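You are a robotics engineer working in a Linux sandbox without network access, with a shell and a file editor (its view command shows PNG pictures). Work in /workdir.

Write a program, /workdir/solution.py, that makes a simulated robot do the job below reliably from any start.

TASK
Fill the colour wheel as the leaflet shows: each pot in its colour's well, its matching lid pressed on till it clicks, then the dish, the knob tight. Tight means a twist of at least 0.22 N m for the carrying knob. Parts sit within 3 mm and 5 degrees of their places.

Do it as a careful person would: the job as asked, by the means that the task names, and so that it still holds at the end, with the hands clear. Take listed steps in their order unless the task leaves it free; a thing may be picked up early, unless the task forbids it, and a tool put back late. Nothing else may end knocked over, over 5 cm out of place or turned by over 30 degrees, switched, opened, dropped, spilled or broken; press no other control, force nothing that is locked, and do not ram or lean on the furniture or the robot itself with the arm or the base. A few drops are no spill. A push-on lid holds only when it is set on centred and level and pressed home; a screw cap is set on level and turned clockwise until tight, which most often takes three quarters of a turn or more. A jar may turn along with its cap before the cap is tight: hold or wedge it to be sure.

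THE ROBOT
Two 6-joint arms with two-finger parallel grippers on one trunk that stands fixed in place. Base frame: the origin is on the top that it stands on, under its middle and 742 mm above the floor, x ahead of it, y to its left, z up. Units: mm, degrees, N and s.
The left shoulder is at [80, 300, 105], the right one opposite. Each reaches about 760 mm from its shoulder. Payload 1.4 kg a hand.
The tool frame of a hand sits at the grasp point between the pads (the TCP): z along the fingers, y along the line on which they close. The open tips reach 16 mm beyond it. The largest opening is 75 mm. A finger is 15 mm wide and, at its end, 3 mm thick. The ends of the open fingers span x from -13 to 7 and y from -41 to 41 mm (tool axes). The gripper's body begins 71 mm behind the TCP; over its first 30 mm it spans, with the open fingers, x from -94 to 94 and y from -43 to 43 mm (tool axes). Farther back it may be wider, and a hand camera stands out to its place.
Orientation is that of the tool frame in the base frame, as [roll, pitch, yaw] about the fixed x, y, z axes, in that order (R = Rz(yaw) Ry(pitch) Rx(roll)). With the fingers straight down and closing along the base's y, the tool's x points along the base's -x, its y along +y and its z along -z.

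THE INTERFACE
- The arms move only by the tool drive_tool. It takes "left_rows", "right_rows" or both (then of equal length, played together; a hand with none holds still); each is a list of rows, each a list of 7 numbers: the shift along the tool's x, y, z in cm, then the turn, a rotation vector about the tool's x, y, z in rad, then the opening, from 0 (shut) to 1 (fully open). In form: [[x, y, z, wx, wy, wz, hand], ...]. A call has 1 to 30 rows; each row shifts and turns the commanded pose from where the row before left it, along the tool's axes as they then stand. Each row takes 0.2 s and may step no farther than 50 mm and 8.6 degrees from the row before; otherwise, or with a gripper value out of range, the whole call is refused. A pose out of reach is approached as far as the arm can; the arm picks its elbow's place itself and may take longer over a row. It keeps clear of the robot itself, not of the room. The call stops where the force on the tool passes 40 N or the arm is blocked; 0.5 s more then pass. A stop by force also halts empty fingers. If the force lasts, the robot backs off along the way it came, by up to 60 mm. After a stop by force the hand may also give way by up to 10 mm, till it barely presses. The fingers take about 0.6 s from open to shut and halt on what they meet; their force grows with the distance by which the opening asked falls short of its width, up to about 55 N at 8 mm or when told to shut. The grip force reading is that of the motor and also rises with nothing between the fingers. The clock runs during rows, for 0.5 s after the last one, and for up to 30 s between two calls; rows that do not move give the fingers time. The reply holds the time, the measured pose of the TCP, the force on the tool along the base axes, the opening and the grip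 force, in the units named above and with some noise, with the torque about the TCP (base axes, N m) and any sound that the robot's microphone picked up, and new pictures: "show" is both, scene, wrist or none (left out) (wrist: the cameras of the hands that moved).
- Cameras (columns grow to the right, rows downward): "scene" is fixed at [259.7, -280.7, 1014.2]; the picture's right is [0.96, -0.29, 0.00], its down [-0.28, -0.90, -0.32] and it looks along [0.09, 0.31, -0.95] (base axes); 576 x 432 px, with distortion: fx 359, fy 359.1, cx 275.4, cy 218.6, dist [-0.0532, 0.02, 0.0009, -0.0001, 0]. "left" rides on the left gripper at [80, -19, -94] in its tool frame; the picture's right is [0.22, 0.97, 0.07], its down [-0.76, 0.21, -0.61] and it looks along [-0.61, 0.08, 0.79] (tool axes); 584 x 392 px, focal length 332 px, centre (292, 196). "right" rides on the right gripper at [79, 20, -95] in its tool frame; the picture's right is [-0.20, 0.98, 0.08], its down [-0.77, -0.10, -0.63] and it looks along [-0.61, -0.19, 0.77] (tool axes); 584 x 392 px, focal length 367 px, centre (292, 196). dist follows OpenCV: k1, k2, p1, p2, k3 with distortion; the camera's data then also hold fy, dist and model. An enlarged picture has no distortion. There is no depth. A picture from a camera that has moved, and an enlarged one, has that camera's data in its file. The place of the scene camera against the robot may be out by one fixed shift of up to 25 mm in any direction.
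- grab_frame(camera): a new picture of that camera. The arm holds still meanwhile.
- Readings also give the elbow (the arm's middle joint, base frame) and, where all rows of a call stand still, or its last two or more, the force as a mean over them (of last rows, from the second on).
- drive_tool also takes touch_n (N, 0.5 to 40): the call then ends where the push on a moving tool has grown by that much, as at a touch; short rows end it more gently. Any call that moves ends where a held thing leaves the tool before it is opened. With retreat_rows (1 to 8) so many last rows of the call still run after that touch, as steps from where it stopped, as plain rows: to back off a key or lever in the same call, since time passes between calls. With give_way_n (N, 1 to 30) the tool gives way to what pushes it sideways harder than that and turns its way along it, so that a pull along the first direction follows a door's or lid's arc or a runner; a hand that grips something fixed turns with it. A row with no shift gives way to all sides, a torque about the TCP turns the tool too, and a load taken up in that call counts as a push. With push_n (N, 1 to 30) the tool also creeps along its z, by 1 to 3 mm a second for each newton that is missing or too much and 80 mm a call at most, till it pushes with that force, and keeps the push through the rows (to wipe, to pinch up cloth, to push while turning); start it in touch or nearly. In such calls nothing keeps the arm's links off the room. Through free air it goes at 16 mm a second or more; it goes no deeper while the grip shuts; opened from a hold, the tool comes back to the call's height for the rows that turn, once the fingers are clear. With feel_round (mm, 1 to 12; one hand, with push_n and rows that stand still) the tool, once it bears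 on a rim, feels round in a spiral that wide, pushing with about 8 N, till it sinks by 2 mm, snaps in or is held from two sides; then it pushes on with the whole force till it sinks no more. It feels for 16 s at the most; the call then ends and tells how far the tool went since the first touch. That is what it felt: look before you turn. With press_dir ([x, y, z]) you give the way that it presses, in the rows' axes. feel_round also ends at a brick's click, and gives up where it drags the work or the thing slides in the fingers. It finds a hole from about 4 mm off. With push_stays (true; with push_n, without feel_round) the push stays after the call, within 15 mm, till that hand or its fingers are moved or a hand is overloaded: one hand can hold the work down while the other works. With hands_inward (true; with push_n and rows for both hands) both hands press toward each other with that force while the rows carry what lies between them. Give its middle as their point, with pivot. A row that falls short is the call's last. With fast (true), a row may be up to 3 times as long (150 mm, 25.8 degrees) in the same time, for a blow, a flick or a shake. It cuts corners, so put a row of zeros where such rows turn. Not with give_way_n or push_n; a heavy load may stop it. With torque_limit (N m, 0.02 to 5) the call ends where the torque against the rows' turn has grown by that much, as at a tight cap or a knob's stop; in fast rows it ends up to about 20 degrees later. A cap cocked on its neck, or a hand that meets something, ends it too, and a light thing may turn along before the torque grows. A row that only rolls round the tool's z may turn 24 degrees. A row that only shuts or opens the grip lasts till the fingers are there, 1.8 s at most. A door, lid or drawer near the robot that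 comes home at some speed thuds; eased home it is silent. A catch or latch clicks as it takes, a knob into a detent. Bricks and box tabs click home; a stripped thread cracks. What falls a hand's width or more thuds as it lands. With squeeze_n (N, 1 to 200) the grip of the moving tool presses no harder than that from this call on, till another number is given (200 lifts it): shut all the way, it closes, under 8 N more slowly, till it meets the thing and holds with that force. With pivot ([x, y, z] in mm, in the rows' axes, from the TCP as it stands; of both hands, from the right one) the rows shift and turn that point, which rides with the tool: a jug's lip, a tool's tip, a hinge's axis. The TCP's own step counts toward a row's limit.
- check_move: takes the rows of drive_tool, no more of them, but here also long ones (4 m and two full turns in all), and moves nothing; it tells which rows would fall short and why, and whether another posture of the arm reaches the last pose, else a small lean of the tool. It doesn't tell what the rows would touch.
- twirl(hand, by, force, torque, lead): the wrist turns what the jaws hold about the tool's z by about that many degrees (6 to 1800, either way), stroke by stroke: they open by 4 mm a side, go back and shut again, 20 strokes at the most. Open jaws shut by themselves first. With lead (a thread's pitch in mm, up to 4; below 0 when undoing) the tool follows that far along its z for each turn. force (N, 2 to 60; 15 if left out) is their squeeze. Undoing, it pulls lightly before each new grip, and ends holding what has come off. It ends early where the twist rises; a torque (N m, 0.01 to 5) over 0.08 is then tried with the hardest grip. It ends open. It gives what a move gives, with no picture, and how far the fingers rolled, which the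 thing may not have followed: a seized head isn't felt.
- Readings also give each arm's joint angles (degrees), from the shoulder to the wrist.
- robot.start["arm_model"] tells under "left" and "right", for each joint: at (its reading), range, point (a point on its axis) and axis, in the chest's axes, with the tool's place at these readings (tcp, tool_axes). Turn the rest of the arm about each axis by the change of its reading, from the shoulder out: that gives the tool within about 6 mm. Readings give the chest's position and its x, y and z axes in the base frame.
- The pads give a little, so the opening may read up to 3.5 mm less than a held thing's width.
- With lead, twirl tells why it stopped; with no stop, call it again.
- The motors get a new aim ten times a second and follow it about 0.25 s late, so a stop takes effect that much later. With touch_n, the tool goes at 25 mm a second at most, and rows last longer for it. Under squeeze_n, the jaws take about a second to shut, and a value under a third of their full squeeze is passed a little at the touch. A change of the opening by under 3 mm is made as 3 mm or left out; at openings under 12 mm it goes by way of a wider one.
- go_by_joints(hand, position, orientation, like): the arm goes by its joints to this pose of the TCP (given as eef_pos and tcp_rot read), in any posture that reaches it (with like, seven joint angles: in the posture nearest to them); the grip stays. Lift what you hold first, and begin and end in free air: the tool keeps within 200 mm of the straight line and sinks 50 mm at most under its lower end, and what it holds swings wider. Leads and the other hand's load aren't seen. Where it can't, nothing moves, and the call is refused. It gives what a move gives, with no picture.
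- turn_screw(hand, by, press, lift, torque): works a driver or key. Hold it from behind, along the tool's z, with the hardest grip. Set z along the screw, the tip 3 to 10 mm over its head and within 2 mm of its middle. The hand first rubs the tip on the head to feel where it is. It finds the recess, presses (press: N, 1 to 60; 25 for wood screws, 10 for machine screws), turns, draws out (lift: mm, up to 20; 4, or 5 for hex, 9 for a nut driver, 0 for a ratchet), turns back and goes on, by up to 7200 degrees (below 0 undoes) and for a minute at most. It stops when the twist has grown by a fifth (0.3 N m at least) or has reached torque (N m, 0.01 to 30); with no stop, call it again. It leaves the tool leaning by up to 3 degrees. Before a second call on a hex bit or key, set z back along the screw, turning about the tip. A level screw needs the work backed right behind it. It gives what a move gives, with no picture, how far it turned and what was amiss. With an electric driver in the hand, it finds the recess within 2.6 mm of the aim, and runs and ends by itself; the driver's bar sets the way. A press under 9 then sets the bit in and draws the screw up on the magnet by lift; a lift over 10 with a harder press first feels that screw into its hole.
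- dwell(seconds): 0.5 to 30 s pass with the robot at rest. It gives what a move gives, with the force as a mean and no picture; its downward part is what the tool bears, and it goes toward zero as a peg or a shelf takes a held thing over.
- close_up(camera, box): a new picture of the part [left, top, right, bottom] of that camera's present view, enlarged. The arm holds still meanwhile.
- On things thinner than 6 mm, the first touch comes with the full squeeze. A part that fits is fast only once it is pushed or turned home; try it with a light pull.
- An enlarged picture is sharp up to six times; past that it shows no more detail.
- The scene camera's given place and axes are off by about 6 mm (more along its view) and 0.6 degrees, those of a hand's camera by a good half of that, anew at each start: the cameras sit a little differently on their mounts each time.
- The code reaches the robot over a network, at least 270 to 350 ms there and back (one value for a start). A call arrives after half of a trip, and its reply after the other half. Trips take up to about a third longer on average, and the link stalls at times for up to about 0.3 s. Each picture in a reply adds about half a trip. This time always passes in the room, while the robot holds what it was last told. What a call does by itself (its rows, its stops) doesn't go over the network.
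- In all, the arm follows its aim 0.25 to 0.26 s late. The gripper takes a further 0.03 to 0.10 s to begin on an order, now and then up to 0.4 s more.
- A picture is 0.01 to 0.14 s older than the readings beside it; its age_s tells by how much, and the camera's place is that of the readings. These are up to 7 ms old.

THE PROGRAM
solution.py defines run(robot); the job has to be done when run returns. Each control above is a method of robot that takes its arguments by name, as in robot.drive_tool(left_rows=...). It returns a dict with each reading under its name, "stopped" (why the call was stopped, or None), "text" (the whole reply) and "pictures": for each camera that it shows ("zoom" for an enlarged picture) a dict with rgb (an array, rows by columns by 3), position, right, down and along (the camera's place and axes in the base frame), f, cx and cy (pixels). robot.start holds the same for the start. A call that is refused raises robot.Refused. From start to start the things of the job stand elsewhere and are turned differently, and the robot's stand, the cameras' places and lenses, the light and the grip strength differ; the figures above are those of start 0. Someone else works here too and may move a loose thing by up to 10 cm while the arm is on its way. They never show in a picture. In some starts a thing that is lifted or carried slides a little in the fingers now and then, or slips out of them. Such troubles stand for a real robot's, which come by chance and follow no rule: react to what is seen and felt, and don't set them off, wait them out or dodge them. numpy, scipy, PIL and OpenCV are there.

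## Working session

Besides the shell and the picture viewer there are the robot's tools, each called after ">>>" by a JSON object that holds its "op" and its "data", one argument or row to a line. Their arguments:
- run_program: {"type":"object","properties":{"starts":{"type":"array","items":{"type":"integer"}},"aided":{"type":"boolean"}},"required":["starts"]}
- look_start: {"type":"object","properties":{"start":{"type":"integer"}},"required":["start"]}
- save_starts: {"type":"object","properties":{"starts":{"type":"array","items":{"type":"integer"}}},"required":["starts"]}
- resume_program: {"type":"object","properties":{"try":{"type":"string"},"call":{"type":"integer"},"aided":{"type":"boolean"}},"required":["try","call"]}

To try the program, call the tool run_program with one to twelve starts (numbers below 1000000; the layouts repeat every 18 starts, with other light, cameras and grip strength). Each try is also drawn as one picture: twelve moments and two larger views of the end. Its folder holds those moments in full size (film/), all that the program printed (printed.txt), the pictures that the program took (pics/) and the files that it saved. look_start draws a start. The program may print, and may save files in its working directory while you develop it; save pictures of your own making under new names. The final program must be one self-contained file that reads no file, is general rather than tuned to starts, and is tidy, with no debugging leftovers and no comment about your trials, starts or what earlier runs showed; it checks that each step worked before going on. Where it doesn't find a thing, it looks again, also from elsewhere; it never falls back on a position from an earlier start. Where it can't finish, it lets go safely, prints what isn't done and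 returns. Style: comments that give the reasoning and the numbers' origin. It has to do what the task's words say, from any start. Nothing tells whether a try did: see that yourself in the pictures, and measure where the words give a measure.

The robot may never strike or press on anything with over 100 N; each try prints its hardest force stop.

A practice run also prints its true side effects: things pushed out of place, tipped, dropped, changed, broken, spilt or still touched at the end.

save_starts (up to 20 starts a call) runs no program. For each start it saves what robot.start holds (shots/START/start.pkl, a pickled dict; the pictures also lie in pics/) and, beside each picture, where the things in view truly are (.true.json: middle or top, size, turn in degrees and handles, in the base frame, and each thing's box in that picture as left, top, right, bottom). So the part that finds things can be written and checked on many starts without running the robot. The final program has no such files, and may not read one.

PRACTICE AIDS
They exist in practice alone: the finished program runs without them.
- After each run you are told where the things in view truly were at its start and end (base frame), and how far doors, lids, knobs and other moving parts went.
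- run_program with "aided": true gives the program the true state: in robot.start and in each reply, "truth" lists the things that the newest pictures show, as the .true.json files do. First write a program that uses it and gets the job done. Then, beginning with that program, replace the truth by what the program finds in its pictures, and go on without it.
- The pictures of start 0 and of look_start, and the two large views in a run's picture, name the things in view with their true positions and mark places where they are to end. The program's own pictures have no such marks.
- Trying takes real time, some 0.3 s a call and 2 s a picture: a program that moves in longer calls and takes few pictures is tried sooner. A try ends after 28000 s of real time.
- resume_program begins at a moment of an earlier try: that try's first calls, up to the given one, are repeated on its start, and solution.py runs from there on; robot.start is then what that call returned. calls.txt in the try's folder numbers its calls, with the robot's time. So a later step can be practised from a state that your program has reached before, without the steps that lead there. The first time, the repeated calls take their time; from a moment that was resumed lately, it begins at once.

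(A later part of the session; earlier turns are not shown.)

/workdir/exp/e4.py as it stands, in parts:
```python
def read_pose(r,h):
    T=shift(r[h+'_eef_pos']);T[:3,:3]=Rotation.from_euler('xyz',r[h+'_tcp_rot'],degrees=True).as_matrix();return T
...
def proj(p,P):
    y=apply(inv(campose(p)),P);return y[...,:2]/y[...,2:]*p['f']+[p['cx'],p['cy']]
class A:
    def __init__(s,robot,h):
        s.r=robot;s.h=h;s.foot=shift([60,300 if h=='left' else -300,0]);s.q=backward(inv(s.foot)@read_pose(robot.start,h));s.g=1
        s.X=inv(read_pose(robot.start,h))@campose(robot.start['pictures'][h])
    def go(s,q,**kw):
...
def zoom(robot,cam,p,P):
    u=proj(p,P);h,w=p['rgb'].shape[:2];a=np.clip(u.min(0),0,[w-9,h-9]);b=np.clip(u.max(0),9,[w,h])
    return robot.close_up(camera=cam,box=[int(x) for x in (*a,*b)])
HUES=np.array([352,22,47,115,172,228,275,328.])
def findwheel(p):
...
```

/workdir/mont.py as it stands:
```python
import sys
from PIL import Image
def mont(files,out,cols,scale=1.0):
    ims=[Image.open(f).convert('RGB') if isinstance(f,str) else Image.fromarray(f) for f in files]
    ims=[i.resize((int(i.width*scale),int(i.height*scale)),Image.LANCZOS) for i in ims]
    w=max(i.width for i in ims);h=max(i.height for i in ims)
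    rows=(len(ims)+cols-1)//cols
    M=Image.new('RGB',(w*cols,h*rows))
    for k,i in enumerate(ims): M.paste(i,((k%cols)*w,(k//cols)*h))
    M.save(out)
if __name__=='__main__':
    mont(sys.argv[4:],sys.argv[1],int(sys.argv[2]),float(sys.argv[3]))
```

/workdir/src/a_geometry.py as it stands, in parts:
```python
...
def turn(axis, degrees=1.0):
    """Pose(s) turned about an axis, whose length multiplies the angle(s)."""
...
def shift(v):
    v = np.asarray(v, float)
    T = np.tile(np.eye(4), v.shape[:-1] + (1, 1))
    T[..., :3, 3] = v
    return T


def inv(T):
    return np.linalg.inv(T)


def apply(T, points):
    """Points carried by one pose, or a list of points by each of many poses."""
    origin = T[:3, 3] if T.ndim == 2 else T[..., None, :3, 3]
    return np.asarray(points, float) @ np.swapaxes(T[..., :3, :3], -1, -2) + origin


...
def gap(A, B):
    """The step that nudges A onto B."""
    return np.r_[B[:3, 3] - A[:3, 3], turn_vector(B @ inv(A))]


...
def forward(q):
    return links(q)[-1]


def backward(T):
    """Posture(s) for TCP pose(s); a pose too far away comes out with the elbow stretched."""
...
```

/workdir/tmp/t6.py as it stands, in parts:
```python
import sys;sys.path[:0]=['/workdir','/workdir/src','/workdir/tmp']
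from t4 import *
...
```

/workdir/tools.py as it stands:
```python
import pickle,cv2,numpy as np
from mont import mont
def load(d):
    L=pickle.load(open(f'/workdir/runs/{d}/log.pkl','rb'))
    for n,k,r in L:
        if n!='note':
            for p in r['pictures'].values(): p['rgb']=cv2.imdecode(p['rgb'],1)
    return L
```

View /workdir/tmp/a.png

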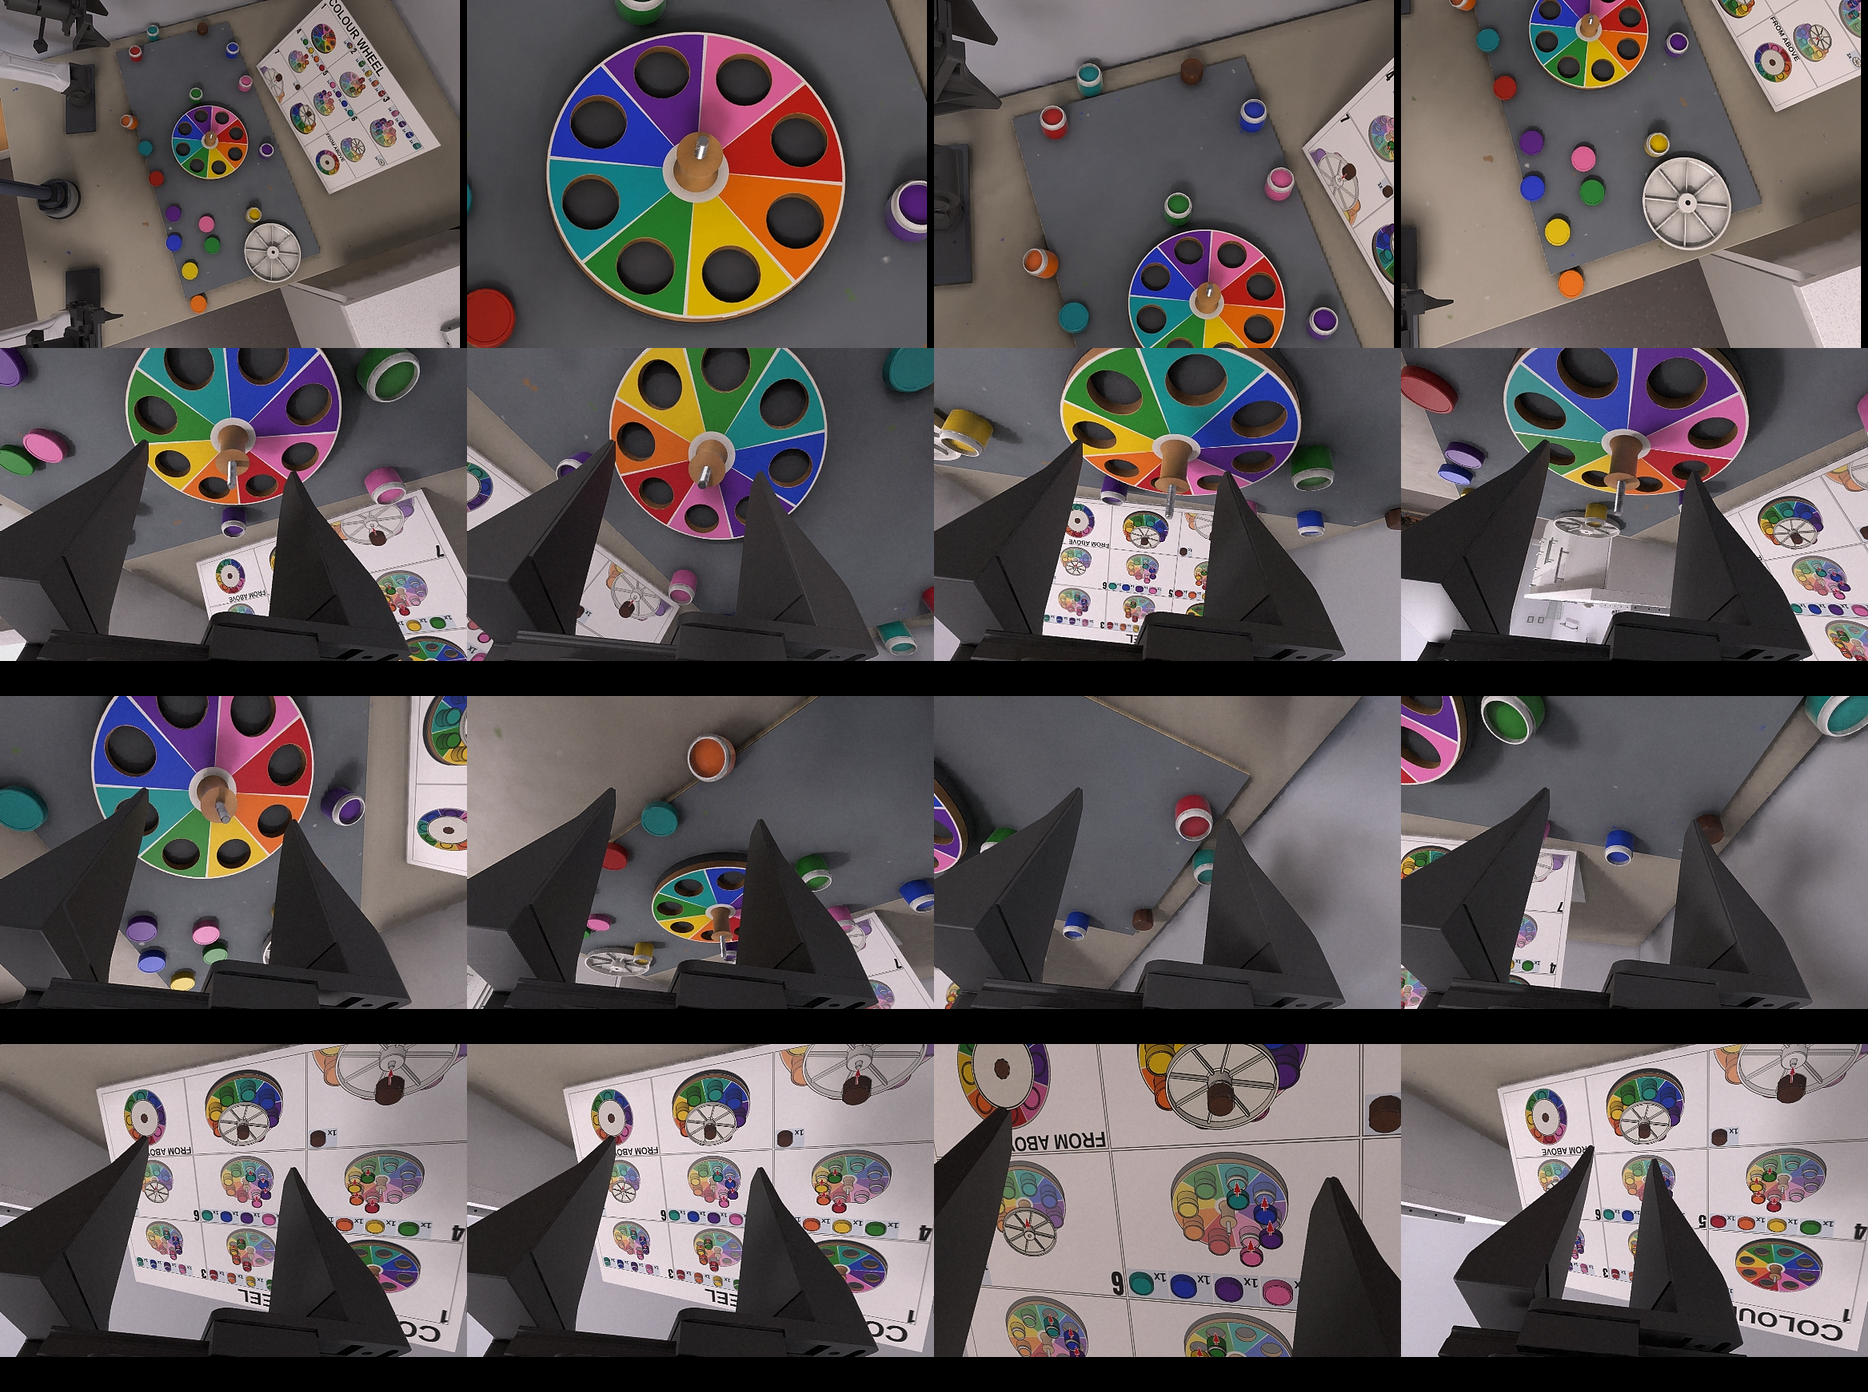

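>>> {"op": "run_program", "data": {
  "starts": [10,11,12,13,14,15,16,17]
}}

```text
start 10: the program ran to its end; ended at 142 s after 40 calls; force stops 0; side effects: none; picture: runs/011_start10/film.png
truly, at the start (base frame, mm): red paint pot middle [331.0, 268.0, 22.0], turned -77.0 degrees; orange paint pot middle [310.0, 305.0, 22.0], turned -178.0 degrees; yellow paint pot middle [592.0, 368.0, 22.0], turned 160.0 degrees; green paint pot middle [636.0, -65.0, 22.0], turned -78.0 degrees; teal paint pot middle [604.0, 297.0, 22.0], turned 24.0 degrees; purple paint pot middle [368.0, 451.0, 22.0], turned 110.0 degrees; pink paint pot middle [539.0, 365.0, 22.0], turned -172.0 degrees; mixing dish middle [589.0, -218.0, 16.0], turned -138.0 degrees; red pot lid middle [475.0, -73.0, 11.0], turned -83.0 degrees; green pot lid middle [314.0, -295.0, 7.0], turned 4.0 degrees; teal pot lid middle [388.0, -318.0, 11.0], turned -162.0 degrees; blue pot lid middle [325.0, 131.0, 11.0], turned 147.0 degrees; purple pot lid middle [325.0, 43.0, 11.0], turned 125.0 degrees; pink pot lid middle [447.0, -299.0, 11.0], turned 62.0 degrees; carrying knob middle [459.0, 387.0, 18.0], turned -76.0 degrees; wheel base middle [491.0, 71.0, 53.0], turned -87.0 degrees
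truly, at the end (base frame, mm): red paint pot middle [331.0, 268.0, 22.0], turned -77.0 degrees; orange paint pot middle [310.0, 305.0, 22.0], turned -178.0 degrees; yellow paint pot middle [592.0, 368.0, 22.0], turned 160.0 degrees; green paint pot middle [636.0, -65.0, 22.0], turned -78.0 degrees; teal paint pot middle [604.0, 297.0, 22.0], turned 24.0 degrees; blue paint pot middle [581.0, 436.0, 22.0], turned 62.0 degrees; purple paint pot middle [368.0, 451.0, 22.0], turned 110.0 degrees; pink paint pot middle [539.0, 365.0, 22.0], turned -172.0 degrees; mixing dish middle [589.0, -218.0, 16.0], turned -138.0 degrees; red pot lid middle [475.0, -73.0, 11.0], turned -83.0 degrees; yellow pot lid middle [334.0, -149.0, 11.0], turned -30.0 degrees; green pot lid middle [314.0, -295.0, 7.0], turned 4.0 degrees; teal pot lid middle [388.0, -318.0, 11.0], turned -162.0 degrees; blue pot lid middle [325.0, 131.0, 11.0], turned 147.0 degrees; purple pot lid middle [325.0, 43.0, 11.0], turned 125.0 degrees; pink pot lid middle [447.0, -299.0, 11.0], turned 62.0 degrees

start 11: the program ran to its end; ended at 142 s after 39 calls; force stops 0; side effects: none; picture: runs/011_start11/film.png
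truly, at the start (base frame, mm): red paint pot middle [679.0, 169.0, 22.0], turned 169.0 degrees; orange paint pot middle [496.0, 52.0, 22.0], turned -101.0 degrees; yellow paint pot middle [558.0, 149.0, 22.0], turned -159.0 degrees; green paint pot middle [323.0, 149.0, 11.0], turned 158.0 degrees; teal paint pot middle [581.0, 194.0, 22.0], turned 94.0 degrees; blue paint pot middle [403.0, 147.0, 22.0], turned 87.0 degrees; purple paint pot middle [426.0, -275.0, 22.0], turned -130.0 degrees; pink paint pot middle [415.0, 231.0, 22.0], turned -79.0 degrees; mixing dish middle [495.0, -441.0, 16.0], turned -26.0 degrees; red pot lid middle [289.0, -228.0, 11.0], turned 99.0 degrees; orange pot lid middle [213.0, -425.0, 6.0], turned -31.0 degrees; yellow pot lid middle [360.0, -417.0, 11.0], turned 31.0 degrees; green pot lid middle [314.0, -344.0, 11.0], turned -27.0 degrees; teal pot lid middle [233.0, -308.0, 7.0], turned -93.0 degrees; blue pot lid middle [364.0, -223.0, 11.0], turned -157.0 degrees; purple pot lid middle [291.0, -34.0, 6.0], turned -71.0 degrees
truly, at the end (base frame, mm): red paint pot middle [679.0, 169.0, 22.0], turned 169.0 degrees; yellow paint pot middle [558.0, 149.0, 22.0], turned -159.0 degrees; teal paint pot middle [581.0, 194.0, 22.0], turned 94.0 degrees; purple paint pot middle [426.0, -275.0, 22.0], turned -130.0 degrees; pink paint pot middle [415.0, 231.0, 22.0], turned -79.0 degrees; mixing dish middle [495.0, -441.0, 16.0], turned -26.0 degrees; red pot lid middle [289.0, -228.0, 11.0], turned 99.0 degrees; orange pot lid middle [213.0, -425.0, 6.0], turned -31.0 degrees; yellow pot lid middle [360.0, -417.0, 11.0], turned 31.0 degrees; green pot lid middle [314.0, -344.0, 11.0], turned -27.0 degrees; teal pot lid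 middle [233.0, -308.0, 7.0], turned -93.0 degrees; blue pot lid middle [364.0, -223.0, 11.0], turned -157.0 degrees; purple pot lid middle [291.0, -34.0, 6.0], turned -71.0 degrees; pink pot lid middle [257.0, -132.0, -1.0], turned -142.0 degrees

start 12: the program ran to its end; ended at 139 s after 38 calls; force stops 0; side effects: none; picture: runs/011_start12/film.png
truly, at the start (base frame, mm): red paint pot middle [488.0, -50.0, 24.0], turned 25.0 degrees; orange paint pot middle [432.0, 448.0, 24.0], turned -59.0 degrees; yellow paint pot middle [361.0, 511.0, 12.0], turned 110.0 degrees; green paint pot middle [560.0, 239.0, 24.0], turned -30.0 degrees; teal paint pot middle [444.0, 304.0, 24.0], turned 25.0 degrees; blue paint pot middle [276.0, 448.0, 24.0], turned 108.0 degrees; purple paint pot middle [514.0, 407.0, 24.0], turned 46.0 degrees; pink paint pot middle [388.0, 371.0, 24.0], turned -161.0 degrees; mixing dish middle [538.0, -157.0, 17.0], turned -116.0 degrees; red pot lid middle [257.0, 2.0, 8.0], turned 180.0 degrees; orange pot lid middle [311.0, -289.0, 6.0], turned -119.0 degrees; yellow pot lid middle [239.0, 72.0, 8.0], turned -136.0 degrees; green pot lid middle [286.0, -44.0, 12.0], turned 27.0 degrees; teal pot lid middle [244.0, 172.0, 12.0], turned 53.0 degrees; blue pot lid middle [392.0, -202.0, 12.0], turned 155.0 degrees; purple pot lid middle [328.0, -179.0, 12.0], turned 167.0 degrees
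truly, at the end (base frame, mm): red paint pot middle [488.0, -50.0, 24.0], turned 25.0 degrees; orange paint pot middle [432.0, 448.0, 24.0], turned -59.0 degrees; yellow paint pot middle [361.0, 511.0, 12.0], turned 110.0 degrees; green paint pot middle [560.0, 239.0, 24.0], turned -30.0 degrees; teal paint pot middle [444.0, 304.0, 24.0], turned 25.0 degrees; blue paint pot middle [276.0, 448.0, 24.0], turned 108.0 degrees; purple paint pot middle [514.0, 407.0, 24.0], turned 46.0 degrees; pink paint pot middle [388.0, 371.0, 24.0], turned -161.0 degrees; mixing dish middle [538.0, -157.0, 17.0], turned -116.0 degrees; red pot lid middle [257.0, 2.0, 8.0], turned 180.0 degrees; orange pot lid middle [311.0, -289.0, 6.0], turned -119.0 degrees; yellow pot lid middle [239.0, 72.0, 8.0], turned -136.0 degrees; green pot lid middle [286.0, -44.0, 12.0], turned 27.0 degrees; teal pot lid middle [244.0, 172.0, 12.0], turned 53.0 degrees; blue pot lid middle [392.0, -202.0, 12.0], turned 155.0 degrees; purple pot lid middle [328.0, -179.0, 12.0], turned 167.0 degrees

start 13: the program ran to its end; ended at 142 s after 40 calls; force stops 0; side effects: none; picture: runs/011_start13/film.png
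truly, at the start (base frame, mm): red paint pot middle [451.0, 278.0, 23.0], turned -74.0 degrees; orange paint pot middle [670.0, 132.0, 23.0], turned -10.0 degrees; yellow paint pot middle [661.0, 20.0, 23.0], turned 56.0 degrees; green paint pot middle [564.0, 316.0, 23.0], turned -15.0 degrees; teal paint pot middle [420.0, 321.0, 23.0], turned 123.0 degrees; blue paint pot middle [329.0, -18.0, 23.0], turned 78.0 degrees; purple paint pot middle [644.0, 239.0, 23.0], turned -62.0 degrees; pink paint pot middle [329.0, 124.0, 11.0], turned 153.0 degrees; mixing dish middle [511.0, -316.0, 16.0], turned 52.0 degrees; red pot lid middle [307.0, -236.0, 10.0], turned 55.0 degrees; orange pot lid middle [411.0, 172.0, 10.0], turned 46.0 degrees; yellow pot lid middle [323.0, -422.0, 6.0], turned 74.0 degrees; green pot lid middle [329.0, 46.0, 7.0], turned -61.0 degrees; teal pot lid middle [279.0, -398.0, 10.0], turned 29.0 degrees; blue pot lid middle [365.0, -378.0, 10.0], turned 176.0 degrees; purple pot lid middle [408.0, -242.0, 10.0], turned 163.0 degrees
truly, at the end (base frame, mm): red paint pot middle [451.0, 278.0, 23.0], turned -74.0 degrees; orange paint pot middle [670.0, 132.0, 23.0], turned -10.0 degrees; yellow paint pot middle [661.0, 20.0, 23.0], turned 56.0 degrees; green paint pot middle [564.0, 316.0, 23.0], turned -15.0 degrees; teal paint pot middle [420.0, 321.0, 23.0], turned 123.0 degrees; blue paint pot middle [329.0, -18.0, 23.0], turned 78.0 degrees; purple paint pot middle [644.0, 239.0, 23.0], turned -62.0 degrees; pink paint pot middle [329.0, 124.0, 11.0], turned 153.0 degrees; mixing dish middle [511.0, -316.0, 16.0], turned 52.0 degrees; red pot lid middle [307.0, -236.0, 10.0], turned 55.0 degrees; orange pot lid middle [411.0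, 172.0, 10.0], turned 46.0 degrees; yellow pot lid middle [323.0, -422.0, 6.0], turned 74.0 degrees; green pot lid middle [329.0, 46.0, 7.0], turned -61.0 degrees; teal pot lid middle [279.0, -398.0, 10.0], turned 29.0 degrees; blue pot lid middle [365.0, -378.0, 10.0], turned 176.0 degrees; purple pot lid middle [408.0, -242.0, 10.0], turned 163.0 degrees

start 14: the program ran to its end; ended at 141 s after 39 calls; force stops 0; side effects: none; picture: runs/011_start14/film.png
truly, at the start (base frame, mm): red paint pot middle [267.0, 316.0, 18.0], turned -71.0 degrees; orange paint pot middle [259.0, 207.0, 18.0], turned -114.0 degrees; yellow paint pot middle [581.0, 317.0, 24.0], turned -17.0 degrees; green paint pot middle [474.0, 376.0, 24.0], turned -119.0 degrees; teal paint pot middle [320.0, 189.0, 24.0], turned -17.0 degrees; blue paint pot middle [526.0, -172.0, 24.0], turned 178.0 degrees; purple paint pot middle [468.0, 167.0, 24.0], turned -179.0 degrees; pink paint pot middle [350.0, 399.0, 24.0], turned -169.0 degrees; mixing dish middle [534.0, -302.0, 17.0], turned 62.0 degrees; red pot lid middle [445.0, -191.0, 12.0], turned -60.0 degrees; orange pot lid middle [374.0, -264.0, 12.0], turned 113.0 degrees; yellow pot lid middle [349.0, -179.0, 12.0], turned -149.0 degrees; green pot lid middle [277.0, -30.0, 12.0], turned -83.0 degrees; teal pot lid middle [326.0, -310.0, 12.0], turned -9.0 degrees; blue pot lid middle [261.0, -121.0, 9.0], turned 112.0 degrees; purple pot lid middle [266.0, 141.0, 8.0], turned 99.0 degrees
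truly, at the end (base frame, mm): red paint pot middle [267.0, 316.0, 18.0], turned -71.0 degrees; orange paint pot middle [259.0, 207.0, 18.0], turned -114.0 degrees; yellow paint pot middle [581.0, 317.0, 24.0], turned -17.0 degrees; green paint pot middle [474.0, 376.0, 24.0], turned -119.0 degrees; teal paint pot middle [320.0, 189.0, 24.0], turned -17.0 degrees; blue paint pot middle [526.0, -172.0, 24.0], turned 178.0 degrees; purple paint pot middle [468.0, 167.0, 24.0], turned -179.0 degrees; pink paint pot middle [350.0, 399.0, 24.0], turned -169.0 degrees; mixing dish middle [534.0, -302.0, 17.0], turned 62.0 degrees; red pot lid middle [445.0, -191.0, 12.0], turned -60.0 degrees; orange pot lid middle [374.0, -264.0, 12.0], turned 113.0 degrees; yellow pot lid middle [349.0, -179.0, 12.0], turned -149.0 degrees; green pot lid middle [277.0, -30.0, 12.0], turned -83.0 degrees; teal pot lid middle [326.0, -310.0, 12.0], turned -9.0 degrees; blue pot lid middle [261.0, -121.0, 9.0], turned 112.0 degrees; purple pot lid middle [266.0, 141.0, 8.0], turned 99.0 degrees

start 15: the program ran to its end; ended at 140 s after 40 calls; force stops 0; side effects: none; picture: runs/011_start15/film.png
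truly, at the start (base frame, mm): red paint pot middle [616.0, 145.0, 28.0], turned 68.0 degrees; orange paint pot middle [310.0, 65.0, 28.0], turned -81.0 degrees; yellow paint pot middle [497.0, 363.0, 28.0], turned -10.0 degrees; green paint pot middle [361.0, 249.0, 28.0], turned 48.0 degrees; teal paint pot middle [455.0, 292.0, 28.0], turned 153.0 degrees; blue paint pot middle [498.0, 213.0, 28.0], turned 159.0 degrees; purple paint pot middle [523.0, 272.0, 28.0], turned -173.0 degrees; pink paint pot middle [300.0, 189.0, 28.0], turned 159.0 degrees; mixing dish middle [602.0, -232.0, 21.0], turned -164.0 degrees; red pot lid middle [354.0, -252.0, 16.0], turned 172.0 degrees; orange pot lid middle [331.0, -86.0, 16.0], turned 130.0 degrees; yellow pot lid middle [616.0, -39.0, 16.0], turned 40.0 degrees; green pot lid middle [392.0, -95.0, 16.0], turned 173.0 degrees; teal pot lid middle [437.0, -275.0, 16.0], turned 73.0 degrees; blue pot lid middle [455.0, -192.0, 16.0], turned -175.0 degrees; purple pot lid middle [357.0, -321.0, 16.0], turned -141.0 degrees
truly, at the end (base frame, mm): red paint pot middle [616.0, 145.0, 28.0], turned 68.0 degrees; orange paint pot middle [310.0, 65.0, 28.0], turned -81.0 degrees; yellow paint pot middle [497.0, 363.0, 28.0], turned -10.0 degrees; teal paint pot middle [455.0, 292.0, 28.0], turned 153.0 degrees; blue paint pot middle [498.0, 213.0, 28.0], turned 159.0 degrees; purple paint pot middle [523.0, 272.0, 28.0], turned -173.0 degrees; pink paint pot middle [300.0, 189.0, 28.0], turned 159.0 degrees; mixing dish middle [602.0, -232.0, 21.0], turned -164.0 degrees; red pot lid middle [354.0, -252.0, 16.0], turned 172.0 degrees; orange pot lid middle [331.0, -86.0, 16.0], turned 130.0 degrees; yellow pot lid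 middle [616.0, -39.0, 16.0], turned 40.0 degrees; green pot lid middle [392.0, -95.0, 16.0], turned 173.0 degrees; teal pot lid middle [437.0, -275.0, 16.0], turned 73.0 degrees; blue pot lid middle [455.0, -192.0, 16.0], turned -175.0 degrees; purple pot lid middle [357.0, -321.0, 16.0], turned -141.0 degrees; pink pot lid middle [352.0, -161.0, 16.0], turned 111.0 degrees

start 16: the program ran to its end; ended at 136 s after 40 calls; force stops 0; side effects: none; picture: runs/011_start16/film.png
truly, at the start (base frame, mm): red paint pot middle [247.0, 283.0, 14.0], turned -59.0 degrees; orange paint pot middle [635.0, -17.0, 25.0], turned 42.0 degrees; yellow paint pot middle [603.0, 271.0, 25.0], turned -173.0 degrees; green paint pot middle [240.0, 355.0, 19.0], turned 97.0 degrees; teal paint pot middle [365.0, 291.0, 25.0], turned 61.0 degrees; blue paint pot middle [347.0, 370.0, 25.0], turned 163.0 degrees; purple paint pot middle [303.0, 152.0, 25.0], turned 57.0 degrees; pink paint pot middle [437.0, 399.0, 25.0], turned 62.0 degrees; mixing dish middle [568.0, -267.0, 19.0], turned 18.0 degrees; red pot lid middle [346.0, -261.0, 13.0], turned 171.0 degrees; orange pot lid middle [407.0, -338.0, 13.0], turned 16.0 degrees; yellow pot lid middle [299.0, 14.0, 13.0], turned -110.0 degrees; green pot lid middle [311.0, 58.0, 13.0], turned -36.0 degrees; teal pot lid middle [464.0, -220.0, 13.0], turned -103.0 degrees; blue pot lid middle [477.0, -319.0, 13.0], turned -171.0 degrees; pink pot lid middle [399.0, -117.0, 13.0], turned 129.0 degrees
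truly, at the end (base frame, mm): red paint pot middle [247.0, 283.0, 14.0], turned -59.0 degrees; orange paint pot middle [635.0, -17.0, 25.0], turned 42.0 degrees; yellow paint pot middle [603.0, 271.0, 25.0], turned -173.0 degrees; green paint pot middle [240.0, 355.0, 19.0], turned 97.0 degrees; teal paint pot middle [365.0, 291.0, 25.0], turned 61.0 degrees; blue paint pot middle [347.0, 370.0, 25.0], turned 163.0 degrees; purple paint pot middle [303.0, 152.0, 25.0], turned 57.0 degrees; pink paint pot middle [437.0, 399.0, 25.0], turned 62.0 degrees; mixing dish middle [568.0, -267.0, 19.0], turned 18.0 degrees; red pot lid middle [346.0, -261.0, 13.0], turned 171.0 degrees; orange pot lid middle [407.0, -338.0, 13.0], turned 16.0 degrees; yellow pot lid middle [299.0, 14.0, 13.0], turned -110.0 degrees; green pot lid middle [311.0, 58.0, 13.0], turned -36.0 degrees; teal pot lid middle [464.0, -220.0, 13.0], turned -103.0 degrees; blue pot lid middle [477.0, -319.0, 13.0], turned -171.0 degrees; purple pot lid middle [343.0, -100.0, 13.0], turned 5.0 degrees

start 17: the program ran to its end; ended at 142 s after 39 calls; force stops 0; side effects: none; picture: runs/011_start17/film.png
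truly, at the start (base frame, mm): red paint pot middle [603.0, 131.0, 28.0], turned 55.0 degrees; orange paint pot middle [497.0, 412.0, 28.0], turned -110.0 degrees; yellow paint pot middle [549.0, 302.0, 28.0], turned -37.0 degrees; green paint pot middle [584.0, -15.0, 28.0], turned 102.0 degrees; teal paint pot middle [293.0, 228.0, 28.0], turned -107.0 degrees; blue paint pot middle [313.0, 310.0, 28.0], turned -125.0 degrees; purple paint pot middle [229.0, 464.0, 16.0], turned -131.0 degrees; pink paint pot middle [480.0, 266.0, 28.0], turned 95.0 degrees; mixing dish middle [623.0, -186.0, 21.0], turned 129.0 degrees; red pot lid middle [413.0, -182.0, 16.0], turned 144.0 degrees; orange pot lid middle [366.0, -251.0, 16.0], turned -16.0 degrees; yellow pot lid middle [478.0, -130.0, 16.0], turned 1.0 degrees; green pot lid middle [374.0, -115.0, 16.0], turned 165.0 degrees; teal pot lid middle [277.0, 64.0, 16.0], turned 46.0 degrees; purple pot lid middle [352.0, -187.0, 16.0], turned 147.0 degrees; pink pot lid middle [469.0, -250.0, 16.0], turned -153.0 degrees
truly, at the end (base frame, mm): red paint pot middle [603.0, 131.0, 28.0], turned 55.0 degrees; orange paint pot middle [497.0, 412.0, 28.0], turned -110.0 degrees; yellow paint pot middle [549.0, 302.0, 28.0], turned -37.0 degrees; green paint pot middle [584.0, -15.0, 28.0], turned 102.0 degrees; teal paint pot middle [293.0, 228.0, 28.0], turned -107.0 degrees; blue paint pot middle [313.0, 310.0, 28.0], turned -125.0 degrees; purple paint pot middle [229.0, 464.0, 16.0], turned -131.0 degrees; pink paint pot middle [480.0, 266.0, 28.0], turned 95.0 degrees; mixing dish middle [623.0, -186.0, 21.0], turned 129.0 degrees; red pot lid middle [413.0, -182.0, 16.0], turned 144.0 degrees; orange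 pot lid middle [366.0, -251.0, 16.0], turned -16.0 degrees; yellow pot lid middle [478.0, -130.0, 16.0], turned 1.0 degrees; green pot lid middle [374.0, -115.0, 16.0], turned 165.0 degrees; purple pot lid middle [352.0, -187.0, 16.0], turned 147.0 degrees; pink pot lid middle [469.0, -250.0, 16.0], turned -153.0 degrees; carrying knob middle [203.0, 369.0, 23.0], turned -170.0 degrees
```

```bash
cd /workdir && cat > tmp/s1.py <<'E'
import sys;sys.path[:0]=['/workdir','/workdir/src']
from tools import *;from a_geometry import *
exec(open('/workdir/exp/e4.py').read())
import glob
def runof(s): return [d.split('/')[-1] for d in sorted(glob.glob(f'/workdir/runs/0[01][901]_start{s}'))][0]
outs=[]
for s in range(18):
    L=load(runof(s));zs=[r['pictures']['zoom'] for n,k,r in L if n=='close_up' and k['camera']=='scene']
    W=findwheel(zs[0]);a,b=np.meshgrid(np.arange(540,-500,-1.7),np.arange(330,-330,-1.7));P=apply(W,np.stack([b,a,0*a-22],-1));im=0
    for p in (zs[0],zs[2],zs[3]):
        u=proj(p,P).astype('f4');i=cv2.remap(p['rgb'],u[...,0],u[...,1],1);m=(u.min(-1)>1)&(u[...,0]<574)&(u[...,1]<p['rgb'].shape[0]-2);im=np.where(m[...,None],i,im).astype('u1')
    cv2.putText(im,str(s),(5,25),0,1,(255,255,0),2);outs.append(im)
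mont(outs[:9],'tmp/a.png',3);mont(outs[9:],'tmp/b.png',3)
E
python3 tmp/s1.py
```

```text
(no output)
```

View /workdir/tmp/a.png

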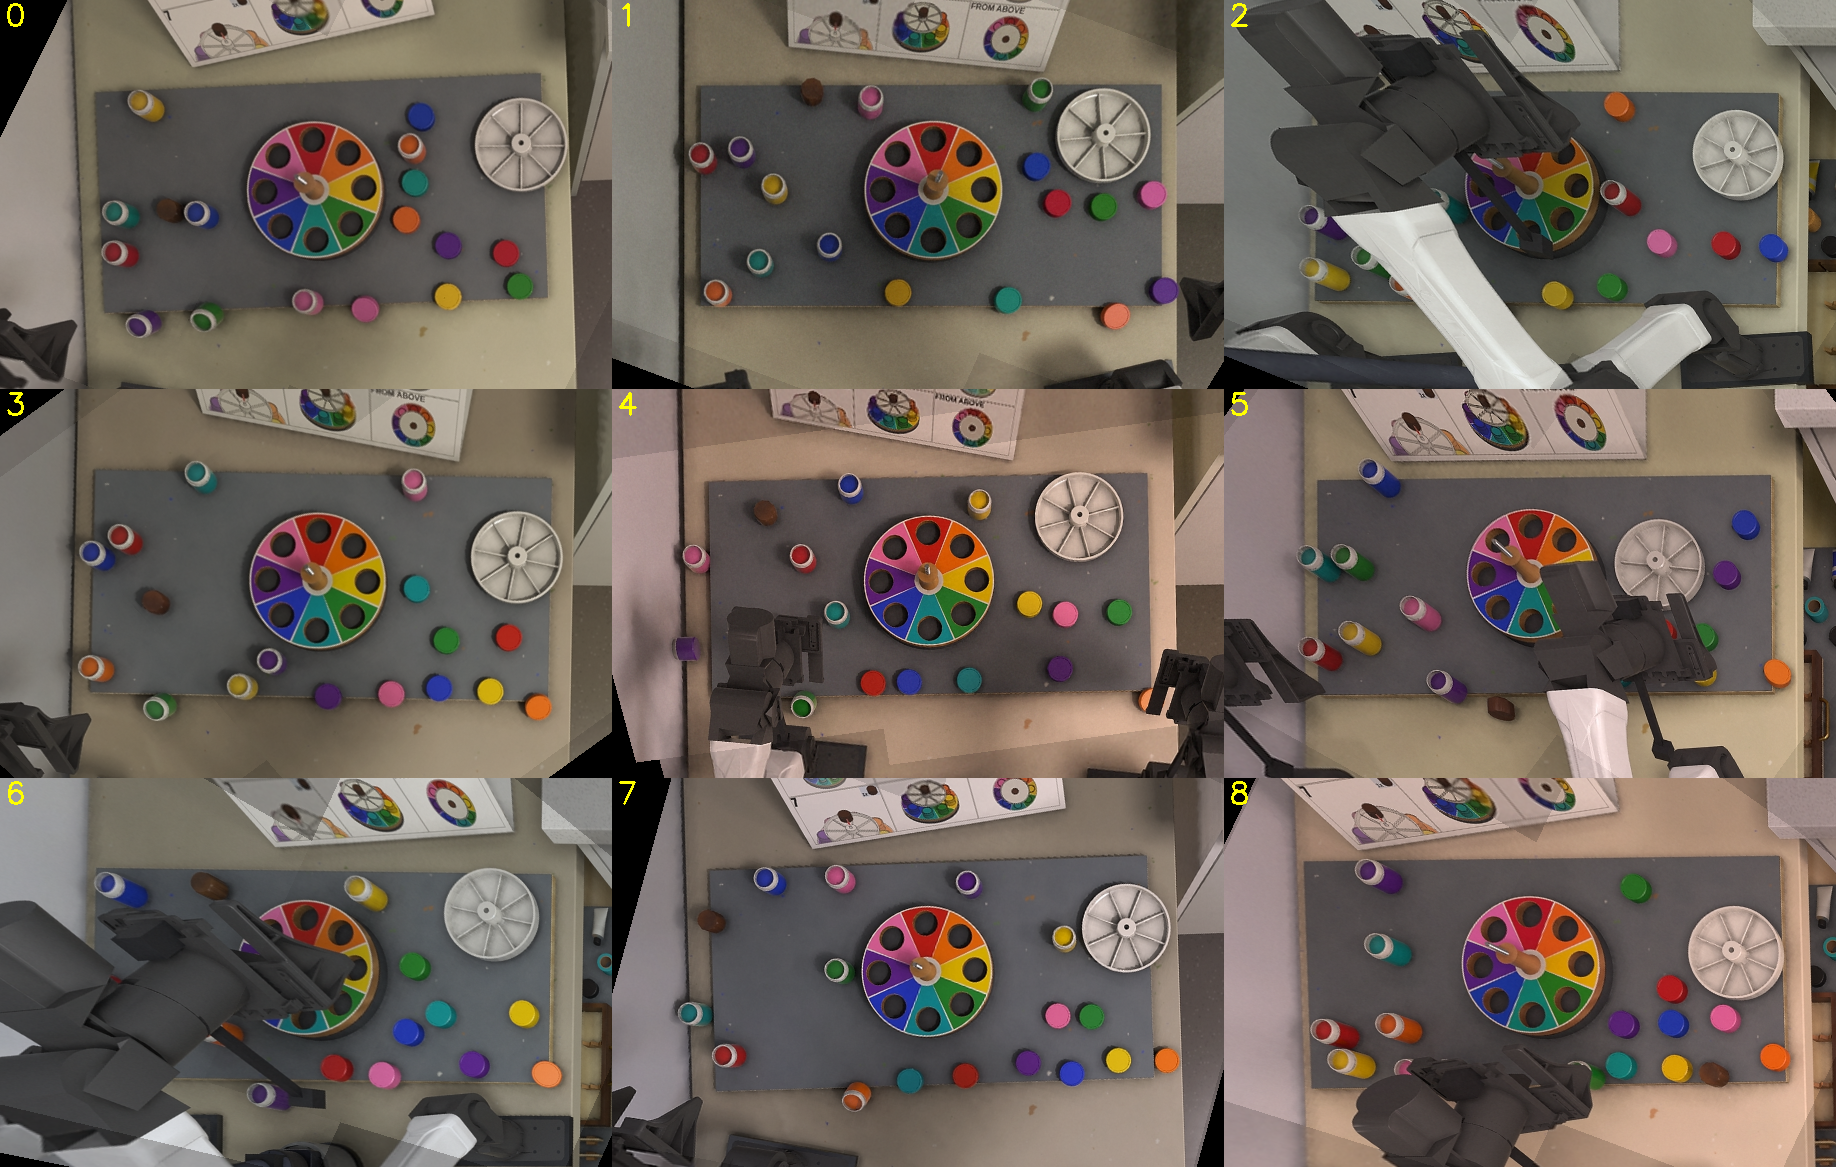

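View /workdir/tmp/b.png

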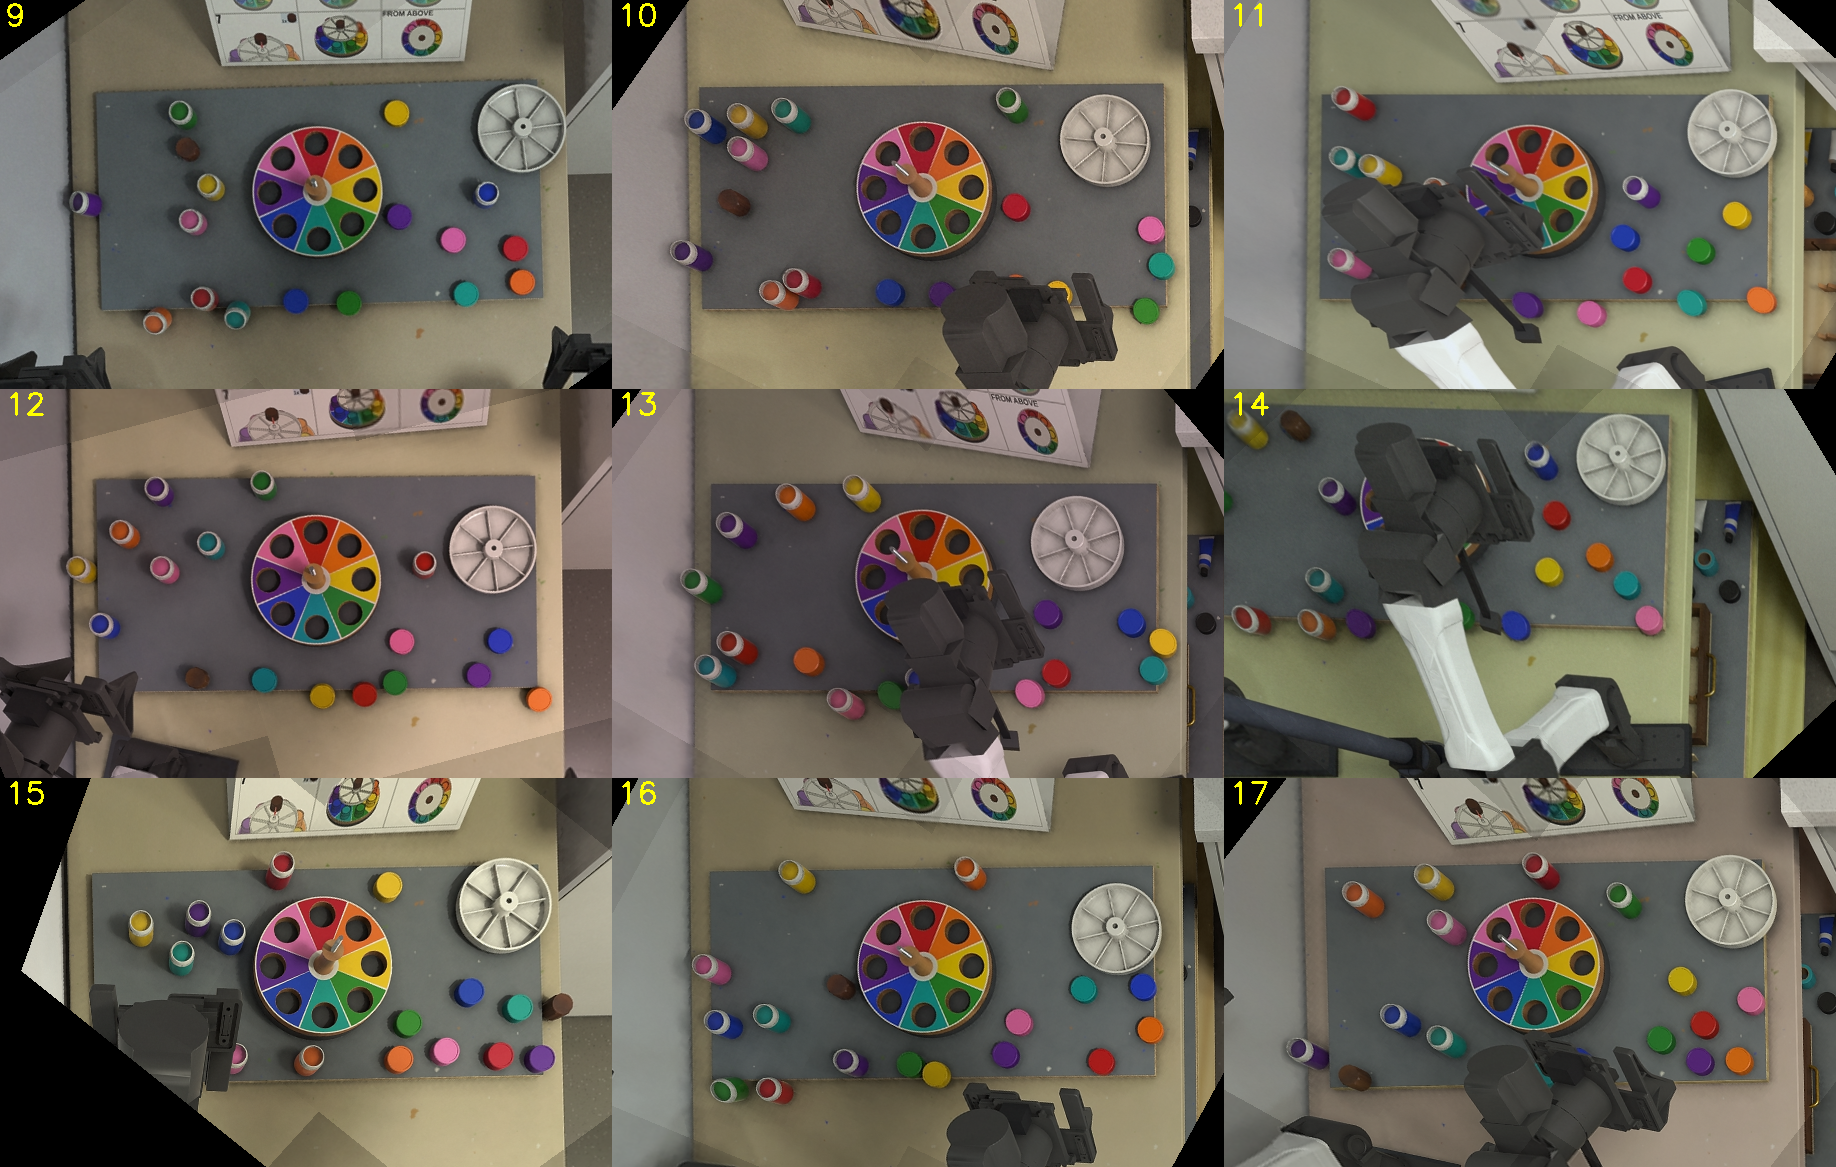

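```bash
cd /workdir
cat > tmp/s2.py <<'E'
import sys;sys.path[:0]=['/workdir','/workdir/src']
from tools import *;from a_geometry import *
exec(open('/workdir/exp/e4.py').read())
import glob
np.set_printoptions(precision=2,suppress=True,linewidth=190)
def runof(s): return [d.split('/')[-1] for d in sorted(glob.glob(f'/workdir/runs/0[01][901]_start{s}'))][0]
def jac(q):
    T=forward(q);return np.array([gap(T,forward(q+d*.01))*100*[57.3e-3,57.3e-3,57.3e-3,1,1,1] for d in np.eye(6)])
for s in (0,1,3,7,11,12):
  L=pickle.load(open(f'runs/{runof(s)}/log.pkl','rb'))
  for h in('left','right'):
    foot=shift([60,300 if h=='left' else -300,0]);C=read_pose(L[0][2],h);D=[];qp=backward(inv(foot)@C)
    for n,k,r in L[1:]:
        if n!='drive_tool' or h+'_rows' not in k: continue
        for row in k[h+'_rows']: C=C@shift(np.array(row[:3])*10)@turn(np.degrees(row[3:6]))
        qc=backward(inv(foot)@C);q=backward(inv(foot)@read_pose(r,h))
        if h+'_mean force' in r and abs(qc-qp).max()>1:
            D.append((qc-q,qc-qp,jac(q)@np.r_[r[h+'_mean force'],r[h+'_torque']],q));qp=qc
    e,dq,tau,q=map(np.array,zip(*D));o=[]
    for j in range(6):
        m=abs(dq[:,j])>3;A=np.c_[np.sign(dq[m,j]),np.ones(m.sum())];c=np.linalg.lstsq(A,e[m,j],rcond=None)[0];k=np.polyfit(np.radians(e[:,j]),tau[:,j],1)
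        o.append((*c,(A@c-e[m,j]).std(),k[0],(np.polyval(k,np.radians(e[:,j]))-tau[:,j]).std()))
    o=np.array(o).T;print(s,h[0],'band',o[0],'bias',o[1],'sd',o[2],'K',o[3].round(),o[4])
print(np.c_[dq.round(),e,tau])
E
python3 tmp/s2.py
```

```text
0 l band [0.41 0.24 0.21 0.47 0.51 0.57] bias [ 0.42 -0.05  0.16 -0.22  0.   -0.04] sd [1.   0.22 0.3  0.16 0.11 0.25] K [  1.  18. -45.  23.  -1.  -4.] [0.2  0.25 0.68 0.54 0.05 0.07]
0 r band [-0.35 -0.04 -0.4   0.58  0.36  0.7 ] bias [ 0.37 -0.18  0.49 -0.17  0.01 -0.04] sd [0.82 0.39 0.64 0.5  0.06 0.14] K [ -1. -15.  51. -34.  -1.  -0.] [0.18 0.47 0.76 0.84 0.04 0.1 ]
1 l band [-0.06  0.22  0.09  0.33  0.52  0.6 ] bias [-0.16  0.05 -0.12  0.06 -0.02  0.1 ] sd [0.29 0.23 0.27 0.31 0.04 0.11] K [  4.  -3.  -5. -28.  -4.  -5.] [0.11 0.36 0.73 0.63 0.05 0.07]
1 r band [-0.15  0.09 -0.14  0.59  0.47  0.43] bias [ 0.29 -0.15  0.31 -0.18 -0.   -0.03] sd [0.52 0.13 0.24 0.23 0.06 0.11] K [  1.  64.  98. -18.  -3.  -4.] [0.26 0.41 0.9  0.81 0.07 0.1 ]
3 l band [0.49 0.1  0.13 0.42 0.49 0.54] bias [ 0.48  0.09 -0.18  0.12 -0.09 -0.18] sd [0.88 0.29 0.27 0.3  0.1  0.07] K [-1. 19. -1.  9. -2. -2.] [0.18 0.28 0.78 0.59 0.05 0.07]
3 r band [-0.29  0.1  -0.38  0.44  0.58  0.41] bias [ 0.34  0.07 -0.16  0.13 -0.01  0.06] sd [1.07 0.42 0.71 0.32 0.07 0.09] K [ -0. -11.  22. -27.  -1.   4.] [0.2  0.37 0.76 0.73 0.04 0.08]
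7 l band [-0.22  0.24  0.2   0.53  0.5   0.58] bias [-0.45 -0.1   0.09 -0.12  0.06  0.1 ] sd [0.75 0.19 0.26 0.18 0.11 0.11] K [ -1.  15. -29.   1.  -0.  -4.] [0.21 0.27 0.72 0.57 0.06 0.09]
7 r band [0.01 0.26 0.08 0.44 0.58 0.64] bias [ 0.1  -0.09  0.09 -0.18 -0.03 -0.14] sd [0.1  0.19 0.45 0.35 0.12 0.12] K [-41.  40.  22. -13.  -1.  -9.] [0.35 0.43 1.02 0.92 0.05 0.11]
11 l band [ 0.02  0.15 -0.03  0.61  0.55  0.41] bias [ 0.08  0.04 -0.06 -0.   -0.07 -0.1 ] sd [0.3  0.21 0.21 0.39 0.06 0.14] K [  4.  20.  44. -21.   1.  -2.] [0.18 0.4  0.86 0.76 0.05 0.06]
11 r band [ 0.14 -0.02 -0.46  0.57  0.6   0.61] bias [-0.17 -0.32  0.84 -0.38 -0.1  -0.  ] sd [0.24 0.52 1.16 0.45 0.14 0.1 ] K [-16.  -7.  14. -15.  -5. -10.] [0.28 0.3  0.83 0.68 0.03 0.09]
12 l band [-0.27  0.16  0.14  0.61  0.7   0.46] bias [-0.32 -0.01 -0.   -0.07 -0.02  0.11] sd [0.78 0.22 0.16 0.08 0.07 0.08] K [  -1.   37. -131.   -5.   -1.   -3.] [0.19 0.27 0.71 0.65 0.07 0.08]
12 r band [ 0.32 -0.04 -0.31  0.69  0.46  0.35] bias [-0.16 -0.3   0.75 -0.38 -0.03  0.08] sd [0.53 0.31 0.54 0.28 0.07 0.13] K [ -5.  34.   8. -15.  -1. -11.] [0.25 0.42 0.88 0.72 0.08 0.08]
[[   0.    -12.      0.      0.     -0.     -0.     -0.1     0.03   -0.3     0.07   -0.07   -0.01   -0.08    0.37    0.4     0.08   -0.08    0.04]
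 [  -0.    -61.     22.     -7.     -0.      1.      0.12   -0.15    0.37   -1.01   -0.08    0.21    0.05   -0.24   -0.54   -0.25    0.1    -0.08]
 [  51.     88.    -46.     -0.     -0.     -1.      0.09   -0.04    0.28   -0.34    0.23   -0.21   -0.1     0.94    1.65    1.43   -0.07    0.04]
 [  -8.      4.     -3.     -4.     17.    -72.     -0.02   -0.15    0.81   -0.74    0.38   -0.19    0.3     0.38    0.81    0.77   -0.02    0.16]
 [  16.     -2.      5.     -2.    -34.     31.      0.2    -0.38    0.73   -0.68   -0.4     0.34   -0.15   -0.69   -1.06   -0.82   -0.07   -0.11]
 [ -18.     -3.      6.     -3.     34.     83.     -0.09   -0.41    0.69   -0.38    0.5     0.65    0.09    0.14    0.37    0.35    0.02   -0.05]
 [  15.      7.    -15.     10.    -34.     32.      0.08    0.16    0.3     0.19   -0.57    0.3    -0.66    0.63    1.2     1.12   -0.01   -0.25]
 [   2.    -32.     45.      4.     17.    -74.      0.06   -0.47    0.41    0.05    0.4    -0.36   -0.1    -0.1    -0.74   -0.64   -0.11    0.02]
 [ -36.     -8.      9.      3.      0.     -0.     -0.05   -0.34    0.25    0.38    0.29    0.3     0.     -0.16   -0.89   -0.61   -0.02   -0.01]
 [  -0.     30.    -41.     -2.     -0.      0.     -0.12   -0.69    1.43   -0.94   -0.15    0.3     0.25    0.69    1.39    1.19    0.12   -0.03]
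 [  17.     21.    -18.    -46.     -0.      1.      0.26   -0.97    2.23   -1.46   -0.49    0.24    0.28   -0.28    0.03    0.23    0.09   -0.06]
 [ -39.   -105.     58.     42.      1.      1.     -1.77   -0.18    0.22    0.66    0.59    0.3     0.13   -0.04   -0.26   -0.26    0.13   -0.01]]
```

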